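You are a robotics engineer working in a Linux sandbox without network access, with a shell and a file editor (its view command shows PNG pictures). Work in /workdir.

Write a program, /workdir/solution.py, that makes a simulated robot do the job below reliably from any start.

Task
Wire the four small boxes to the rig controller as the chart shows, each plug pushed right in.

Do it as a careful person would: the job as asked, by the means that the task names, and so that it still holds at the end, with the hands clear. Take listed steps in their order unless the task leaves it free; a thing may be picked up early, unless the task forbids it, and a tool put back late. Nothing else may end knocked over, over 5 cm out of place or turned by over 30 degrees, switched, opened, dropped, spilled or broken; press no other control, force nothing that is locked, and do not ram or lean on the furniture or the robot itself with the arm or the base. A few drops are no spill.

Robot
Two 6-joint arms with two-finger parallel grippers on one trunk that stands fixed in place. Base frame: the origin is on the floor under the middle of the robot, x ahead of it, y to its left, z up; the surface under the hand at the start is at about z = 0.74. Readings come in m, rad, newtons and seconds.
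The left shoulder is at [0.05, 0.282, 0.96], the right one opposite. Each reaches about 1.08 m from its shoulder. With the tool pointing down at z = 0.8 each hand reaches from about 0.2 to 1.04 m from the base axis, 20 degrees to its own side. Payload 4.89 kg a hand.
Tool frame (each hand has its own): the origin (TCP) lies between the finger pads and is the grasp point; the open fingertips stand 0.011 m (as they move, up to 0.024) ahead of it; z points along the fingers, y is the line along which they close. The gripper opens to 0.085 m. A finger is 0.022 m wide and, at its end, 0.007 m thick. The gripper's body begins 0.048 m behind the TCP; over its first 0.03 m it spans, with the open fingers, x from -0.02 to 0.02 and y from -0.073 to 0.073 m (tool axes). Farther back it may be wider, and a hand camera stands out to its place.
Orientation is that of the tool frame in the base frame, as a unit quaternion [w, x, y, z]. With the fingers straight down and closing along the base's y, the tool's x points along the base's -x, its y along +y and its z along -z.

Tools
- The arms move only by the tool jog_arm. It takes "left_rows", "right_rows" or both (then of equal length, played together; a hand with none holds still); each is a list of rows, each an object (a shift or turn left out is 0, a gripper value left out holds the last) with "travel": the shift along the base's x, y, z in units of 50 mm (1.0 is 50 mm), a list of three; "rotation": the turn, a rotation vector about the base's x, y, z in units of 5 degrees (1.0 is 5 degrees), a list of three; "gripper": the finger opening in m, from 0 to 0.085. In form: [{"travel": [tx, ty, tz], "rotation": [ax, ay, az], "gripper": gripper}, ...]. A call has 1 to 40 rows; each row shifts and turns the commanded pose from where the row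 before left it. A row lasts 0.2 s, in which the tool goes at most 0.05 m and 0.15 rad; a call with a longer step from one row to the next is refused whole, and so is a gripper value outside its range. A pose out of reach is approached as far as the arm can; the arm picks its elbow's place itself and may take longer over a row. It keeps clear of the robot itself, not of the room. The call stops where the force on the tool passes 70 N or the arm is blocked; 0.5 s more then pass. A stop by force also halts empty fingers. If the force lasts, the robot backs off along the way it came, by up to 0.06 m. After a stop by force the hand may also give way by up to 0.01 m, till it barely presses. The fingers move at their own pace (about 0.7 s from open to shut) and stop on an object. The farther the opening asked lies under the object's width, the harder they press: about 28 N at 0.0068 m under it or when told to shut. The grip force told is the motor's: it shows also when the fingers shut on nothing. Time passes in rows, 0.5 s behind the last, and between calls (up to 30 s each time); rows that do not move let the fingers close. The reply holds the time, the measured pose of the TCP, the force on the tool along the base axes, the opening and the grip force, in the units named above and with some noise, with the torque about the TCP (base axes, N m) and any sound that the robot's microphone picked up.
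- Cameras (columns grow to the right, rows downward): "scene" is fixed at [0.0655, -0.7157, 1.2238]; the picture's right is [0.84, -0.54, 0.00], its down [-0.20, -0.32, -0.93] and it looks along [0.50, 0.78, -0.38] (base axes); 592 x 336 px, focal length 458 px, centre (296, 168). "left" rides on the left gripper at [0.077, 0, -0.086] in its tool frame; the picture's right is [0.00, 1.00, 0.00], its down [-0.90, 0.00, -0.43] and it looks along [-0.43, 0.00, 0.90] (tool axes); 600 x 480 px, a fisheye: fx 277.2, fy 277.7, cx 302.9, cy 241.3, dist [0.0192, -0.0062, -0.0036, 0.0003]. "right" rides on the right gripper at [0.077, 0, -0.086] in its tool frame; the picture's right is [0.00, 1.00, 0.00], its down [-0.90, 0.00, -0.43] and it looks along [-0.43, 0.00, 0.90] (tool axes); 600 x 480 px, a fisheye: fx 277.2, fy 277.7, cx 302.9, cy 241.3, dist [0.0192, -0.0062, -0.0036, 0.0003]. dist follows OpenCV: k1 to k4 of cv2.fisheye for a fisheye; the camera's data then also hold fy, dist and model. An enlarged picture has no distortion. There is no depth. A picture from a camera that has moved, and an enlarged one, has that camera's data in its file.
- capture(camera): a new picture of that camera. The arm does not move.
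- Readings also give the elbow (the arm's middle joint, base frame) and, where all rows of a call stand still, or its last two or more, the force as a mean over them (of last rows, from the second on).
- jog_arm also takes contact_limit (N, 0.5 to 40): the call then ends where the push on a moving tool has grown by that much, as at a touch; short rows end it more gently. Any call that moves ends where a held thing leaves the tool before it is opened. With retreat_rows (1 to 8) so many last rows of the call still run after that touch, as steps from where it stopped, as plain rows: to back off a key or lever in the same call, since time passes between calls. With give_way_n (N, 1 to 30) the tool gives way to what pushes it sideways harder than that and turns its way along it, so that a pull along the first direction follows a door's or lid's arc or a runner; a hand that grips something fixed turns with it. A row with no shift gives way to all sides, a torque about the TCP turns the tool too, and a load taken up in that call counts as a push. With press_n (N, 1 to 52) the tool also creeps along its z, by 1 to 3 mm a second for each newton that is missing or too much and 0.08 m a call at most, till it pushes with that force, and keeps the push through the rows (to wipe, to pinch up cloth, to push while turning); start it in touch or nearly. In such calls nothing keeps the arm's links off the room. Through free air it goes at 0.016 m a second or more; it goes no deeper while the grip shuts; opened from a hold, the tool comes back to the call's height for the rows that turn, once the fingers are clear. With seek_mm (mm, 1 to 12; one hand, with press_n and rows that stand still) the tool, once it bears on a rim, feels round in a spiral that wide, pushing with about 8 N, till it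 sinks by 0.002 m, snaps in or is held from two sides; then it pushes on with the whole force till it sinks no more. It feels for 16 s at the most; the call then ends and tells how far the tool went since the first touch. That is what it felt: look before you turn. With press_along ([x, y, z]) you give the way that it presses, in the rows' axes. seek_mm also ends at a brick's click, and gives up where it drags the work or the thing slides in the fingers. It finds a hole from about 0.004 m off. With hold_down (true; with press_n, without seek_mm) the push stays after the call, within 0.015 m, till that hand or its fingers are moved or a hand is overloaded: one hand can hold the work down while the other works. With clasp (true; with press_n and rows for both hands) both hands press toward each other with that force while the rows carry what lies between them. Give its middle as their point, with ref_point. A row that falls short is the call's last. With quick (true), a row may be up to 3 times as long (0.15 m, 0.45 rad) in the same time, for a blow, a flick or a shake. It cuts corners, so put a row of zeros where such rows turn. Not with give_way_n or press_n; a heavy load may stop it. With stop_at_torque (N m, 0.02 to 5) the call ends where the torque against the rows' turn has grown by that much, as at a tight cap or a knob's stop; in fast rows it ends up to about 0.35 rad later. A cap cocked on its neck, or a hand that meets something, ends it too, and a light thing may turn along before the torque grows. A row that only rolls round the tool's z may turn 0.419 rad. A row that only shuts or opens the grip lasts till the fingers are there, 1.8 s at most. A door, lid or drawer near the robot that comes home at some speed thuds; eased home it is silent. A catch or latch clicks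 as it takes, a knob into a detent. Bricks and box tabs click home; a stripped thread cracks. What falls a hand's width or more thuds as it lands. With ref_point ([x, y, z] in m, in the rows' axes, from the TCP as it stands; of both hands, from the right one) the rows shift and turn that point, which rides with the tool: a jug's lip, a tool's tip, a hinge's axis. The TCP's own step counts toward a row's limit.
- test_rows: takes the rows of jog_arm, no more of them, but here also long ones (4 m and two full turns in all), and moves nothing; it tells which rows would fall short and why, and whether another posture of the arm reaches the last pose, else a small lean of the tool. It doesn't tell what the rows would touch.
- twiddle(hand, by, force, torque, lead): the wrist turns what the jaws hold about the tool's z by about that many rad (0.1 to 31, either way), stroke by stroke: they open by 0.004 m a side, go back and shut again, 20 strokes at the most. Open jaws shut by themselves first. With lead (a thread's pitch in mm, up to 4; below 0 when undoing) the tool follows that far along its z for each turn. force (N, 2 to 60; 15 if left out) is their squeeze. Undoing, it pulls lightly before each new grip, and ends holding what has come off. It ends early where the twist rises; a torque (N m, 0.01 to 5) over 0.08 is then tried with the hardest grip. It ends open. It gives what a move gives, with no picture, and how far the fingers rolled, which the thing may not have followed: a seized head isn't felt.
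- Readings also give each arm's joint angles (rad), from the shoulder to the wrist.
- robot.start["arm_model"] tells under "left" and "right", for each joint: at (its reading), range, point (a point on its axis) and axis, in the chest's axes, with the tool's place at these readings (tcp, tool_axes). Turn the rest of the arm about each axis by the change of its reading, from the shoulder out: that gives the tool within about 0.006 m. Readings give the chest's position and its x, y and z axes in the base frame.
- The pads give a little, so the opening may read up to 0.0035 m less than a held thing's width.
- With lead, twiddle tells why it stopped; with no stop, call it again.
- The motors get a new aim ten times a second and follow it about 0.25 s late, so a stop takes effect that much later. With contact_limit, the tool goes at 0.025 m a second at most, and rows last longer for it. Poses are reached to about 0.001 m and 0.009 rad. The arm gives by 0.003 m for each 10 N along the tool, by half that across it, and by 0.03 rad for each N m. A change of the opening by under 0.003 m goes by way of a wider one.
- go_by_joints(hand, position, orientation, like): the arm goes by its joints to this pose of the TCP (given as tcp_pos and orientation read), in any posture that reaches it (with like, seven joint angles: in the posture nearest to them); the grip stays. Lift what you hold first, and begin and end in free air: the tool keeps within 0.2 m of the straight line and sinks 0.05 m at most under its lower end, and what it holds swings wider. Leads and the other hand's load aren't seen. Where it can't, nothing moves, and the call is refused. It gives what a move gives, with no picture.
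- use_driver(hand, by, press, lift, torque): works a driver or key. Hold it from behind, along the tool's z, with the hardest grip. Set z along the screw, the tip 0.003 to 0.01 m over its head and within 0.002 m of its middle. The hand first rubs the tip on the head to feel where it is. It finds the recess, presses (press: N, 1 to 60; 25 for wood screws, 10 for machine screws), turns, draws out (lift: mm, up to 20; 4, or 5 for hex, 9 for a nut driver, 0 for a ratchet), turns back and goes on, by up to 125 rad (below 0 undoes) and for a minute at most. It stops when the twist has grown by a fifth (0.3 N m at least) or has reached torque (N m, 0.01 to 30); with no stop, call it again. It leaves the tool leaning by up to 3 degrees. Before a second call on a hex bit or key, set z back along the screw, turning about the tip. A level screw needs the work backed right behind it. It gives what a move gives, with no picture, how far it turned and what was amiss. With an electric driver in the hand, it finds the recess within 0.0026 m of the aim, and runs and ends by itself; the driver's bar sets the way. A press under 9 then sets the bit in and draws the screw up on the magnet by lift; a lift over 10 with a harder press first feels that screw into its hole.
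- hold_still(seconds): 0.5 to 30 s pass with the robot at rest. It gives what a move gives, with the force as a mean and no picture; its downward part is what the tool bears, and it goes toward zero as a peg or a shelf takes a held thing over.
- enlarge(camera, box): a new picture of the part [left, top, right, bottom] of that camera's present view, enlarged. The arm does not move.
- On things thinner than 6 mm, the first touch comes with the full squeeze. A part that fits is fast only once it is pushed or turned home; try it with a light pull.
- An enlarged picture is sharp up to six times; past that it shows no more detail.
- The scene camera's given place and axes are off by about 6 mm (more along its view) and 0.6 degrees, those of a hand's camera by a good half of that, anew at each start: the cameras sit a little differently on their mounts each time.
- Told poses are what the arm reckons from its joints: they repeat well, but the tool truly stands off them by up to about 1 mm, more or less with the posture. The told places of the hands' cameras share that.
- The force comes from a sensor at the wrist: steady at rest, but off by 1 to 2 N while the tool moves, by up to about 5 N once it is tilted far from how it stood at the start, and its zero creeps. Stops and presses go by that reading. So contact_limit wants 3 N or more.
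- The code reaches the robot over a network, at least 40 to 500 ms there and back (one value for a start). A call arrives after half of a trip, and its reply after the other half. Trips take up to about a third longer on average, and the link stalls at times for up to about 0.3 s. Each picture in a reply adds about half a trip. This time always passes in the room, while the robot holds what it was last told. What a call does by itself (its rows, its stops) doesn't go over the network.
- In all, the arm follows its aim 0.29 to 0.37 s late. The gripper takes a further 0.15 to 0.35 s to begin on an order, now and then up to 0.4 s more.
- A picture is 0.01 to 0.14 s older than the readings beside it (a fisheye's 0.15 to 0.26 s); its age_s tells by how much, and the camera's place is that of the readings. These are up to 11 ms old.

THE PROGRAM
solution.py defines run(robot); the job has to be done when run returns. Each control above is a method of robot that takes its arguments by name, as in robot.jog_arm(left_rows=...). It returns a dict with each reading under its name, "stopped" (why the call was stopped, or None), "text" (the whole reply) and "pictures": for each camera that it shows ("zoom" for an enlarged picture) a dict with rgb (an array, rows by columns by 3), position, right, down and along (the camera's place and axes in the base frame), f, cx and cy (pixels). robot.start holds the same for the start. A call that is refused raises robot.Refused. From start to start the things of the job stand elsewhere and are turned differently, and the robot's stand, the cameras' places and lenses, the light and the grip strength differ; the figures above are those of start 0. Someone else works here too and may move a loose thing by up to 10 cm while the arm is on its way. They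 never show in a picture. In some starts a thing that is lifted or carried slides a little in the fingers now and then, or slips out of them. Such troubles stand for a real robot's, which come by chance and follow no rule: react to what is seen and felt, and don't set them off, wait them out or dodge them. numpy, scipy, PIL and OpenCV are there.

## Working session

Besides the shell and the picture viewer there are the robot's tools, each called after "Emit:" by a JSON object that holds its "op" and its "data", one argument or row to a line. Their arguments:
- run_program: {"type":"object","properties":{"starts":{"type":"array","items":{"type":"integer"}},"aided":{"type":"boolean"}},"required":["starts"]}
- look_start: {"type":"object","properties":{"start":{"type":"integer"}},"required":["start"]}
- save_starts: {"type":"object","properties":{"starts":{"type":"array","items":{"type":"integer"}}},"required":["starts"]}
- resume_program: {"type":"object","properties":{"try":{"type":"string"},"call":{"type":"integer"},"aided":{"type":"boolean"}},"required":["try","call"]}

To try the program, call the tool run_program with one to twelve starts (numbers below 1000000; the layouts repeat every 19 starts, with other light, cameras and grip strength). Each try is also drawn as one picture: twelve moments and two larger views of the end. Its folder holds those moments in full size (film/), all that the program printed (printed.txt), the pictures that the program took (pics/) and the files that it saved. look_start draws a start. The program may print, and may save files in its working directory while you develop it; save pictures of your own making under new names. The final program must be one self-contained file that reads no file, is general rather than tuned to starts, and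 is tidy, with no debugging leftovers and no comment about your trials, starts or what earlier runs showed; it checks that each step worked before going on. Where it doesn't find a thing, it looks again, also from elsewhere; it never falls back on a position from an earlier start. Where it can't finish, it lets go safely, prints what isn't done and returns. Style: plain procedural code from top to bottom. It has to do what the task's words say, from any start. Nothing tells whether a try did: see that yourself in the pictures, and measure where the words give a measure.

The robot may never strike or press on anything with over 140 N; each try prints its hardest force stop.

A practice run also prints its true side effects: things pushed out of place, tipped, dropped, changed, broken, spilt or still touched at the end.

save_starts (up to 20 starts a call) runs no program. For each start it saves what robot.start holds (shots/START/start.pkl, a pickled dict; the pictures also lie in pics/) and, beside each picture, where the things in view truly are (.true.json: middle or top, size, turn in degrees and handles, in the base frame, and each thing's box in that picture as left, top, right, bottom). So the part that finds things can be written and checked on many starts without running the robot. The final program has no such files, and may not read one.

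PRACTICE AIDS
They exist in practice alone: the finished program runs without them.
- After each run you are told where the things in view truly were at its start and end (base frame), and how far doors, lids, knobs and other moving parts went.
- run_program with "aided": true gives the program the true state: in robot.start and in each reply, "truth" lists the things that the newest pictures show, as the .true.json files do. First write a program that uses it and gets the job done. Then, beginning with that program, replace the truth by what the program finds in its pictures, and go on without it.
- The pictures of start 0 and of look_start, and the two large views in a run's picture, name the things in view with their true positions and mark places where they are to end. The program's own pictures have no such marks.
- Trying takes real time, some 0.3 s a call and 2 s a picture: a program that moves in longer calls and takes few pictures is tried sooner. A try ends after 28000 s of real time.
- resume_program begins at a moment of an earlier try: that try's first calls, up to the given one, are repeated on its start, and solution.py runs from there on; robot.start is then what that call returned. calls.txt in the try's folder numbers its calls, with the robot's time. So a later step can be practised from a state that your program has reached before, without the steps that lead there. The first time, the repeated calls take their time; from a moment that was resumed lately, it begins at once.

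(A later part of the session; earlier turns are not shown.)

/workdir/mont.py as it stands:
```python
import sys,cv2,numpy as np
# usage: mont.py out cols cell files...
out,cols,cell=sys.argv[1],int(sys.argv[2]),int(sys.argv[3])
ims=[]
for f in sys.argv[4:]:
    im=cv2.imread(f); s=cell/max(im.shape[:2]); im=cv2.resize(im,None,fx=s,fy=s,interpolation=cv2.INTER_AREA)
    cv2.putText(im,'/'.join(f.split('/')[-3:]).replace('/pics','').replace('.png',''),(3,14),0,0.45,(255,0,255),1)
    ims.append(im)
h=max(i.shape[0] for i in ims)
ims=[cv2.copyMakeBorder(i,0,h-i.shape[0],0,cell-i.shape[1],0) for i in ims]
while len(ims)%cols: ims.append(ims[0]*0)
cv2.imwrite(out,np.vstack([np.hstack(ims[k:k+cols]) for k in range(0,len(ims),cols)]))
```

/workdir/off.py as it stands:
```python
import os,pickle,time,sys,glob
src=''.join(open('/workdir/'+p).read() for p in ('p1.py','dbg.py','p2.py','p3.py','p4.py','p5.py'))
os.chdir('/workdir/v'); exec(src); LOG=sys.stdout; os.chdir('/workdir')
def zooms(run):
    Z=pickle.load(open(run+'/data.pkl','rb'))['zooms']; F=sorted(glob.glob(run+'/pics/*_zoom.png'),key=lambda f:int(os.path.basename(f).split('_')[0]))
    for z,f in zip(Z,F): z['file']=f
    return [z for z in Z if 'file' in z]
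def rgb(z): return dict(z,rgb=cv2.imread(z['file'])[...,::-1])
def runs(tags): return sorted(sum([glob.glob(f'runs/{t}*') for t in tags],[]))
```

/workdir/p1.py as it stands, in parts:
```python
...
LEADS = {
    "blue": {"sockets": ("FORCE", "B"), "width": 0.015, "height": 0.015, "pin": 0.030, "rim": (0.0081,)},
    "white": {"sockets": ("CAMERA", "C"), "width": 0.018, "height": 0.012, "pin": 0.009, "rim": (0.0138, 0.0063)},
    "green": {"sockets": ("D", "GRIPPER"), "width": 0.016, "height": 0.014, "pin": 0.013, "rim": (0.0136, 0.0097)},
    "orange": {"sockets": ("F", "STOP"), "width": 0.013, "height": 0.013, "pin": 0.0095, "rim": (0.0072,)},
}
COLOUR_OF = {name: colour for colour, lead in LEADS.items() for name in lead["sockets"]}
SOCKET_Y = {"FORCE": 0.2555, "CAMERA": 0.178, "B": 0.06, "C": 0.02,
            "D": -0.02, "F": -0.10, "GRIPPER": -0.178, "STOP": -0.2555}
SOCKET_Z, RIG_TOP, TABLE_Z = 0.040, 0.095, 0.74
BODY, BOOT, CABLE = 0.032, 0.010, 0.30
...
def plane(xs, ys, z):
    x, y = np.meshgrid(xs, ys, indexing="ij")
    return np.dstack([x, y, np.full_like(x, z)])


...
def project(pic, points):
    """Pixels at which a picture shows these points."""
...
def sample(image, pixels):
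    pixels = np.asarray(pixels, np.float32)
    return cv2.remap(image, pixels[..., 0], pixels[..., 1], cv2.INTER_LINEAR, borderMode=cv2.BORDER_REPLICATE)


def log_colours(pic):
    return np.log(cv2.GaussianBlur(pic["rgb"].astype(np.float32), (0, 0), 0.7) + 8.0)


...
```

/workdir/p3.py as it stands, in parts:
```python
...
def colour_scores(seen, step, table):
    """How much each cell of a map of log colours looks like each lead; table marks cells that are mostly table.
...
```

```bash
cd /workdir && grep -n "pop\|thud" runs/008_*/log.txt | cut -c1-220; ls runs/008_start5; grep -n "true-home\|gap C" runs/008_start5/log.txt | head -8; sed -n 1,200p runs/008_start0/log.txt | sed -n 1,45p | cut -c1-260
```

```text
runs/008_start1/log.txt:69:      jog 265.4 [-0.0495, -0.019, 0.0621] F [0.5, -0.3, 0.2] 0.016 ['heard: pop']
runs/008_start1/log.txt:130:      jog 442.7 [-0.0465, 0.1777, 0.0575] F [-0.2, -0.1, 0.1] 0.0179 ['heard: pop']
runs/008_start1/log.txt:175:      jog 564.4 [-0.0499, -0.0194, 0.063] F [0.2, -0.3, 0.2] 0.016 ['heard: pop']
runs/008_start1/log.txt:201:      jog 641.0 [-0.0662, 0.0597, 0.0621] F [0.3, -0.4, 0.3] 0.0152 ['heard: pop']
runs/008_start12/log.txt:114:      jog 519.1 [-0.0609, -0.0011, 0.4148] F [-0.9, 0.3, -0.3] 0.0235 ['heard: thud']
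runs/008_start12/log.txt:123:      jog 553.5 [-0.0598, -0.0004, 0.4149] F [-0.9, 0.3, 0.0] 0.0235 ['heard: thud']
runs/008_start12/log.txt:132:      jog 574.5 [-0.0471, -0.0991, 0.0622] F [-0.5, 0.1, -0.1] 0.0133 ['heard: pop']
runs/008_start12/log.txt:142:      jog 609.5 [-0.0494, -0.1772, 0.0634] F [-0.7, -0.2, 0.3] 0.0159 ['heard: pop']
runs/008_start12/log.txt:182:      jog 742.6 [-0.0466, -0.2546, 0.0585] F [-1.0, 0.2, -0.4] 0.0133 ['heard: pop']
runs/008_start12/log.txt:208:      jog 826.5 [-0.0498, -0.1776, 0.0622] F [-0.7, -0.2, 0.0] 0.0159 ['heard: pop']
runs/008_start12/log.txt:219:      jog 863.1 [-0.0468, -0.2548, 0.0581] F [-0.9, -0.4, 0.0] 0.0133 ['heard: pop']
runs/008_start15/log.txt:79:      jog 324.7 [-0.0455, 0.0201, 0.0586] F [-0.7, 0.3, 0.3] 0.0179 ['heard: pop']
runs/008_start5/log.txt:74:      jog 346.2 [-0.0668, 0.0597, 0.0624] F [0.7, 0.7, -0.4] 0.0152 ['heard: pop']
calls.txt
data.pkl
film
film.png
leads.pkl
log.txt
pics
printed.txt
s00.jpg
s01.jpg
s02.jpg
s03.jpg
s04.jpg
s05.jpg
s06.jpg
s07.jpg
s08.jpg
s09.jpg
s10.jpg
s11.jpg
s12.jpg
s13.jpg
solution.py
24:   gap C [1.0, 0.0] match 0.8111
25:      true-home [1.0, -0.2, 1.3] 0.0 tilt 87 thick 14
36:      true-home [1.3, -0.2, 0.3] 0.0 tilt 89 thick 16
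47:      true-home [1.6, 1.6, 0.6] 0.0 tilt 88 thick 15
58:      true-home [0.7, 2.1, 0.6] 0.0 tilt 87 thick 16
88:      true-home [0.9, 1.6, 0.6] 0.0 tilt 88 thick 16
117:      true-home [0.8, -0.7, 0.3] 0.0 tilt 90 thick 16
133:   gap CAMERA [1.5, 0.0] match 0.7701
rough [0.5285, 0.012, -0.005, 0.7565]
rig left 10 [-5.5597, 2.9563, -0.6467, 7.0202, 1.1744, 1.5741, 0.5019, 2.93, 2.3654, -6.3437] [0.3354, 1.5859]
   origin [0.5229, 0.015, 0.7394]
rig right 11 [-7.3927, 2.3943, -0.2332, 7.3975, -0.5824, -0.6363, 2.3215, 2.8013, 3.1308, -2.3144] [0.4055, 1.1698]
   origin [0.5211, 0.0144, 0.7398]
survey 0 76.2 b[(-138,229,40),(-86,162,40)]L309 w[(-120,100,5),(-118,14,0)]L314 g[(-36,8,-5),(-44,-75,-5)]L304 o[(-52,-169,-35),(-98,-239,-35)]L306
   cross white 38 over blue 52 -1 [0.0, 0.9609]
   cross white 18 over blue 75 1 [0.0, 1.0]
   plan 9773 cost 2.0246
MOVE green 1 [-0.1559, -0.0365, 0.007, 0.0]
   hover green [-0.0404, -0.076, 0.007, -0.0873] match 0.8849 clutter True tilt 6.0
      true-hover [1.6, 0.9, 0.2] 1.0 tilt 90 thick 14
      shut [-0.0497, -0.0759, 0.0312] 0.016 27.8 [-0.4, -0.5, 1.2]
survey 1 110.1 b[(-137,229,40),(-86,162,35)]L309 w[(-120,100,0),(-120,16,-10)]L313 g[(-42,4,-5),(-116,-57,-10)]L303 o[(-48,-171,-35),(-98,-239,-35)]L310
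   cross white 39 over blue 51 -1 [0.0, 0.8452]
   cross white 18 over blue 75 1 [0.0, 1.0]
   plan 186 cost 0.6635
MOVE green 0 in
   hover green [-0.0394, 0.0043, 0.007, -0.0698] match 0.8654 clutter False tilt 6.0
      true-hover [0.8, 0.6, 0.2] -0.0 tilt 90 thick 14
      shut [-0.0479, 0.0046, 0.0258] 0.016 27.9 [-0.7, -0.6, 0.2]
      true-held [0.9, -0.3, 0.5] 0.0 tilt 90 thick 14
      jog 134.6 [-0.0231, -0.0198, 0.0603] F [-1.7, 0.0, 0.3] 0.016 ['the right tool went since the first touch: [0.0093, 0.0003, 0.0012]', 'heard: snap', 'stopped in row 3 (right hand): it sank and bears again, or is held from two sides; the commanded pose is
      short [-1.381, -0.224, -1.4714]
   gap D [-0.5, 0.5] match 0.8211
      true-home [1.3, 0.6, 1.2] 0.0 tilt 88 thick 16
survey 2 145.3 b[(-138,229,40),(-86,162,40)]L309 w[(-120,100,0),(-120,16,-10)]L313 g['in',(-88,-77,-15)]L307 o[(-50,-169,-35),(-98,-239,-35)]L308
   cross white 39 over blue 51 -1 [0.0, 1.0]
   cross white 18 over blue 75 1 [0.0, 0.9488]
   plan 3019 cost 1.7139
MOVE orange 0 [-0.1576, -0.1938, 0.0065, 0.0]
   hover orange [-0.0494, -0.1693, 0.0065, -0.5934] match 0.8394 clutter False tilt 6.0
      true-hover [0.4, 1.3, -0.3] 1.0 tilt 90 thick 13
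      shut [-0.0558, -0.1645, 0.0257] 0.0131 27.9 [-0.1, -1.1, 2.1]
      jog 169.9 [-0.1653, -0.1936, 0.0259] F [0.7, -0.4, 1.5] 0.0131 ['stopped in row 12 (right hand): the force on the tool changed by as much as was asked; the commanded pose now ']
survey 3 178.1 b[(-137,229,40),(-86,162,40)]L309 w[(-120,100,0),(-122,16,-10)]L311 g['in',(-90,-77,-15)]L305 o[(-159,-195,0),(-110,-243,10)]L306
   cross white 39 over blue 51 -1 [0.0, 1.0]
   cross white 18 over blue 75 1 [0.0, 1.0]
   plan 77 cost 0.5884
MOVE blue 1 in
   hover blue [-0.0855, 0.1606, 0.0075, 0.6458] match 0.8036 clutter False tilt 6.0
      true-hover [0.3, 0.4, 0.1] 1.0 tilt 90 thick 15
      shut [-0.0919, 0.156, 0.026] 0.0147 28.0 [-0.2, 0.1, 1.9]
      true-held [-0.5, -0.1, 1.1] 0.0 tilt 90 thick 15
      jog 212.8 [-0.0228, 0.0601, 0.0597] F [-2.7, 0.4, 0.5] 0.0147 ['the left tool went since the first touch: [0.0187, 0.0003, 0.0009]', 'heard: snap', 'stopped in row 3 (left hand): it sank and bears again, or is held from two sides; the commanded pose is n
```

```bash
cd /workdir && cat > t_gap.py <<'EOF'
exec(open('off.py').read())
ims=[]
for r in runs(['008_start5','008_start0','008_start4','008_start15']):
    Z=[z for z in zooms(r) if z['who']=='seen_gap' and 'place' in z][-8:]
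    for z in Z:
        p=rgb(z); g=plane(np.arange(0.012,-0.055,-0.00025),z['place'][1]+np.arange(0.022,-0.022,-0.00025),SOCKET_Z+0.004)
        im=sample(p['rgb'],project(p,g))[...,::-1].copy()
        for x in (0,-0.032): cv2.line(im,(0,int((0.012-x)/0.00025)),(20,int((0.012-x)/0.00025)),(0,0,255),1)
        ims.append(im)
cv2.imwrite('v/a.png',np.vstack([np.hstack(ims[k:k+8]) for k in range(0,len(ims),8)]))
EOF
python t_gap.py
```

```text
(no output)
```

View /workdir/v/a.png

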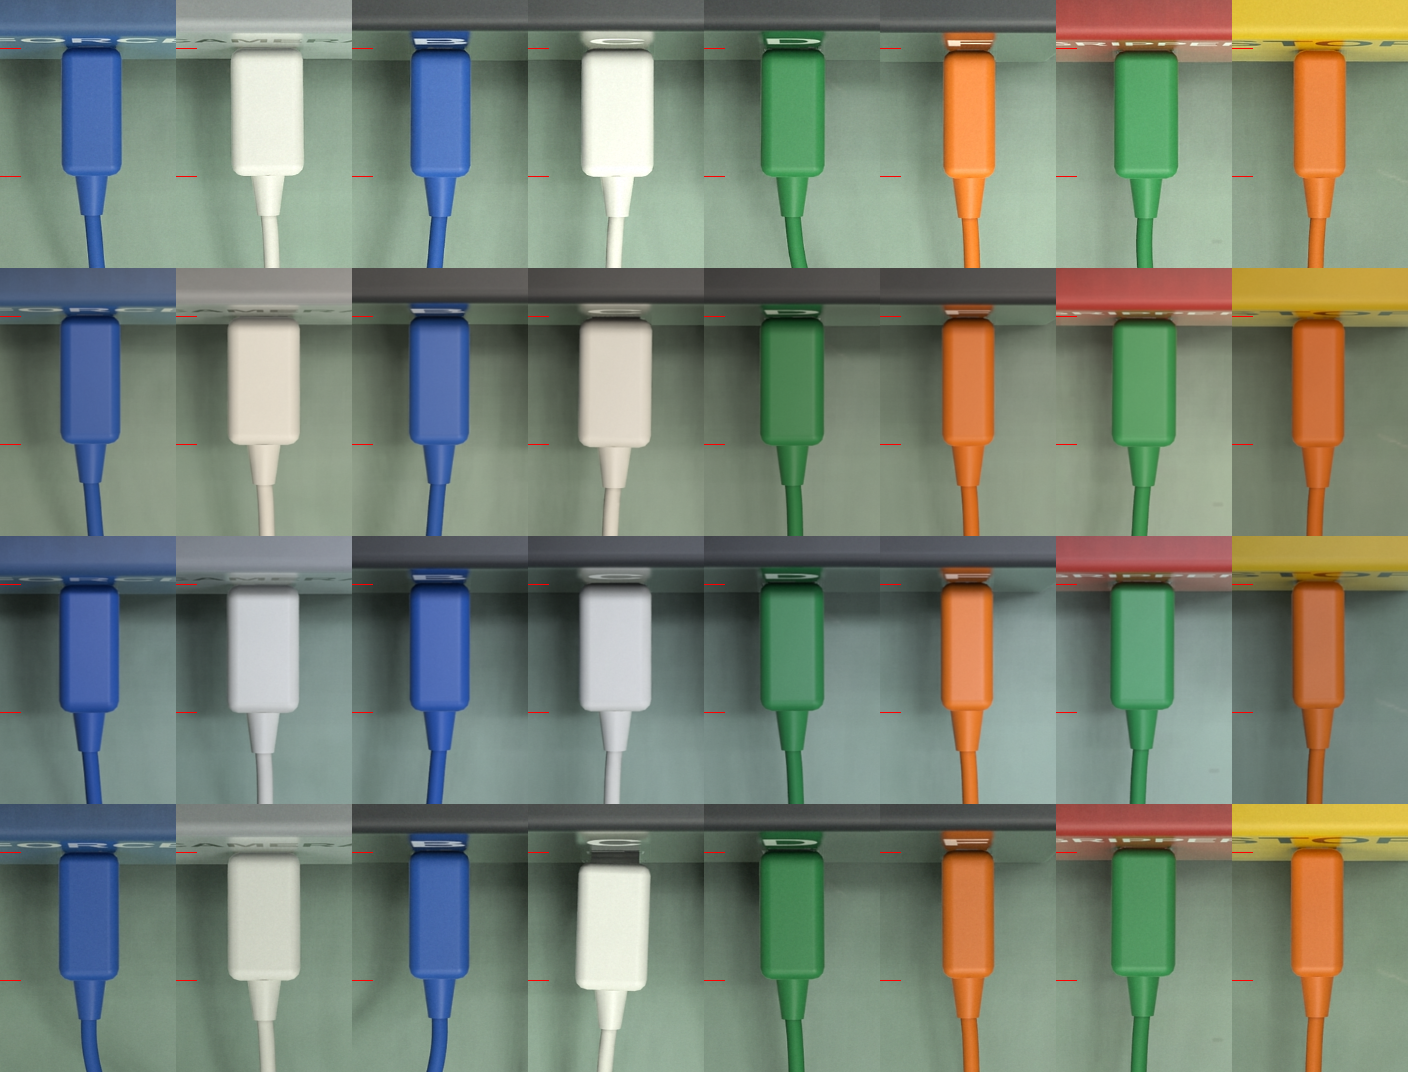

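```bash
cd /workdir && cat > t_gap.py <<'EOF'
exec(open('off.py').read())
def gap(pic,name):
    colour,step=COLOUR_OF[name],0.00025
    ground=plane(np.arange(-0.09,0,step),SOCKET_Y[name]+np.arange(-0.04,0.04,step),SOCKET_Z+0.002)
    score=colour_scores(sample(log_colours(pic),project(pic,ground)),step,ground[...,0]<-0.01)[colour]
    aside=abs(ground[0,:,1]-SOCKET_Y[name])
    shoulders=score[:,(aside>0.0045)&(aside<LEADS[colour]['width']/2)].mean(1)
    rise=np.correlate(shoulders,np.repeat([-1,1],24)/24,'same')[:-24]
    k=rise.argmax()
    return (-BODY-ground[k,0,0])*1000,rise[k]
R={c:[] for c in LEADS}
for r in runs(sys.argv[1:]):
    Z=[z for z in zooms(r) if z['who']=='seen_gap' and 'place' in z]; o=''
    for z in Z:
        name=min(SOCKET_Y,key=lambda n:abs(SOCKET_Y[n]-z['place'][1]))
        g,m=gap(rgb(z),name); o+=f" {name[:2]}{z['hand'][0]}{g:.1f}"+(f"(m{m:.2f})" if m<0.7 else ''); R[COLOUR_OF[name]].append((g,m))
    print(r[5:],o)
for c in R: print(c,np.median(R[c],0),np.std(R[c],0),np.min(R[c],0))
EOF
python t_gap.py 008
```

```text
008_start0  Dr-0.8 Bl-0.5 STr-0.3 CAl-0.3 FOl-0.8 Fr-0.5 GRr-0.3 Cl-0.0 FOl-0.5 CAl-0.3 Bl-0.3 Cl-0.0 Dl-0.3 Fl-0.3 GRl0.2 STl-0.3
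008_start1  Dr-0.5 Bl-0.5 CAl0.2 FOl-0.3 Dr-0.5 CAl-0.0 Cl0.2 Bl-0.0 Dr-0.5 GRr-0.3 Fr0.2
008_start10  Dr-0.8 GRr-0.3(m0.69) Cl-0.0 Bl-0.3
008_start12  STr-0.8 GRr-0.8 Bl-1.3 FOl-1.0 CAl-0.5 Fr-1.0 Cl-0.8 GRr-0.5 STr-0.5 Dr-0.8 Fr-1.0
008_start15  FOl-0.8 GRr-0.5 Cl0.5 CAl-0.0 Bl-0.5 Dr-0.5 Fr-0.8 STr-0.5 Cl0.5 FOl-0.5 CAl-0.0 Bl-0.3 Cl0.5 Dl-0.0 Fl-0.3 GRl0.2 STl0.2
008_start18  STr-0.5 Fr-0.5 GRr0.2 Dr-0.0 Cl-0.0 CAl0.2 FOl-0.5 Bl-0.5 FOl-0.5 CAl0.2 Bl-0.5 Cl-0.3 Dl-0.5 Fl-0.8 GRl-0.0 STl-0.5
008_start4  Cl-0.5 STr-0.5 GRr-0.3 Dr-0.8 FOl-0.5 Bl-1.0 Fr-0.8 CAl-0.5 FOl-0.5 CAl-0.3 Bl-0.8 Cl-0.5 Dl-0.8 Fl-1.3 GRl-1.0 STl-1.5
008_start5  Cl-0.3 Bl-0.5 Fr-1.0 STr-0.8 GRr-0.5 FOl-0.5 CAl-0.0 Dr-0.3 Bl-0.8 FOl-0.5 CAl-0.3 Bl-0.8 Cl2.2 Dl-0.8 Fl-1.5 GRl-1.3 STl-1.3(m0.63)
blue [-0.5         0.85067604] [0.25760051 0.02646583] [-1.25        0.78565081]
white [-5.55111512e-14  8.42806518e-01] [0.54401596 0.02465298] [-0.75        0.77895863]
green [-0.5         0.82043989] [0.36615104 0.04774647] [-1.25       0.6946498]
orange [-0.5         0.84613758] [0.4472136  0.06864984] [-1.5         0.63100985]
```

```bash
cd /workdir && grep -n "changed by as much" runs/008_*/log.txt | cut -c1-130; sed -n 89,104p runs/008_start5/log.txt | cut -c1-250
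```

```text
runs/008_start0/log.txt:35:      jog 169.9 [-0.1653, -0.1936, 0.0259] F [0.7, -0.4, 1.5] 0.0131 ['stopped in row 12 (right hand): 
runs/008_start0/log.txt:68:      jog 287.3 [-0.1435, -0.0655, 0.0255] F [1.2, -0.9, 1.4] 0.016 ['stopped in row 9 (right hand): th
runs/008_start0/log.txt:110:      jog 437.2 [-0.1741, -0.0851, 0.0274] F [-0.9, -1.0, 1.1] 0.016 ['stopped in row 11 (right hand):
runs/008_start1/log.txt:15:      jog 100.4 [-0.1503, -0.1414, 0.03] F [-0.2, -0.2, 1.1] 0.0129 ['stopped in row 9 (right hand): th
runs/008_start1/log.txt:111:      jog 385.0 [-0.0718, 0.2429, 0.0257] F [0.1, -0.3, 1.2] 0.0258 ['stopped in row 11 (left hand): t
runs/008_start1/log.txt:131:      jog 452.8 [-0.1753, 0.2362, 0.026] F [-0.3, -0.1, 1.6] 0.0179 ['stopped in row 12 (left hand): t
runs/008_start12/log.txt:183:      jog 750.8 [-0.137, -0.2335, 0.0257] F [-0.7, -0.3, 0.1] 0.0128 ['stopped in row 10 (right hand)
runs/008_start12/log.txt:220:      jog 874.0 [-0.1832, -0.1817, 0.0258] F [-0.7, -0.6, 0.3] 0.0128 ['stopped in row 13 (right hand
runs/008_start15/log.txt:14:      jog 111.5 [-0.1677, -0.042, 0.0325] F [0.4, 0.0, 1.1] 0.016 ['stopped in row 11 (right hand): th
runs/008_start5/log.txt:13:      jog 107.0 [-0.1663, -0.0749, 0.0331] F [-1.2, -0.8, 1.8] 0.016 ['stopped in row 10 (right hand): 
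runs/008_start5/log.txt:65:      jog 321.8 [-0.0824, 0.0271, 0.0869] F [0.5, 0.8, -0.1] 0.0 ['stopped in row 5 (left hand): the fo
runs/008_start5/log.txt:75:      jog 357.6 [-0.1302, 0.2158, 0.0302] F [0.5, 0.0, 0.9] 0.0152 ['stopped in row 14 (left hand): the
runs/008_start5/log.txt:99:      jog 431.2 [-0.0999, -0.0289, 0.0782] F [-0.9, 0.3, -0.5] 0.0 ['stopped in row 3 (right hand): the
      socket B 0.0
      socket CAMERA 0.0
      match green [-0.0835, -0.0235] 0.6529
survey 8 414.6 b[(-124,215,5),(-132,265,-5)]L101 w[(-70,50,10),'in']L89 g[(-84,-23,25),'in']L317 o['in','in']L316
   cross green 63 over orange 52 -1 [0.021, 0.0]
   plan 4 cost 0.0
MOVE green 0 in
   hover green [-0.0873, -0.024, 0.007, 0.3491] match 0.7433 clutter True tilt 6.0
      true-hover [1.8, 1.5, 0.6] -0.0 tilt 87 thick 17
      shut [-0.0956, -0.0254, 0.0327] 0.016 24.8 [-1.7, 0.9, 4.5]
      jog 431.2 [-0.0999, -0.0289, 0.0782] F [-0.9, 0.3, -0.5] 0.0 ['stopped in row 3 (right hand): the force on the tool changed by as much as was asked; the commanded pose now l']
   plan 13 cost 1.15
      socket B 0.0
      socket CAMERA 0.0
      socket D 0.0019
survey 9 439.4 b[(-124,215,5),(-130,263,-5)]L101 w[(-68,50,25),'in']L77 g[(-58,-39,15),'in']L312 o['in','in']L317
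```

```bash
cd /workdir && python mont.py v/a.png 3 600 runs/008_start5/s07.jpg runs/008_start5/s08.jpg runs/008_start5/s09.jpg
```

```text
(no output)
```

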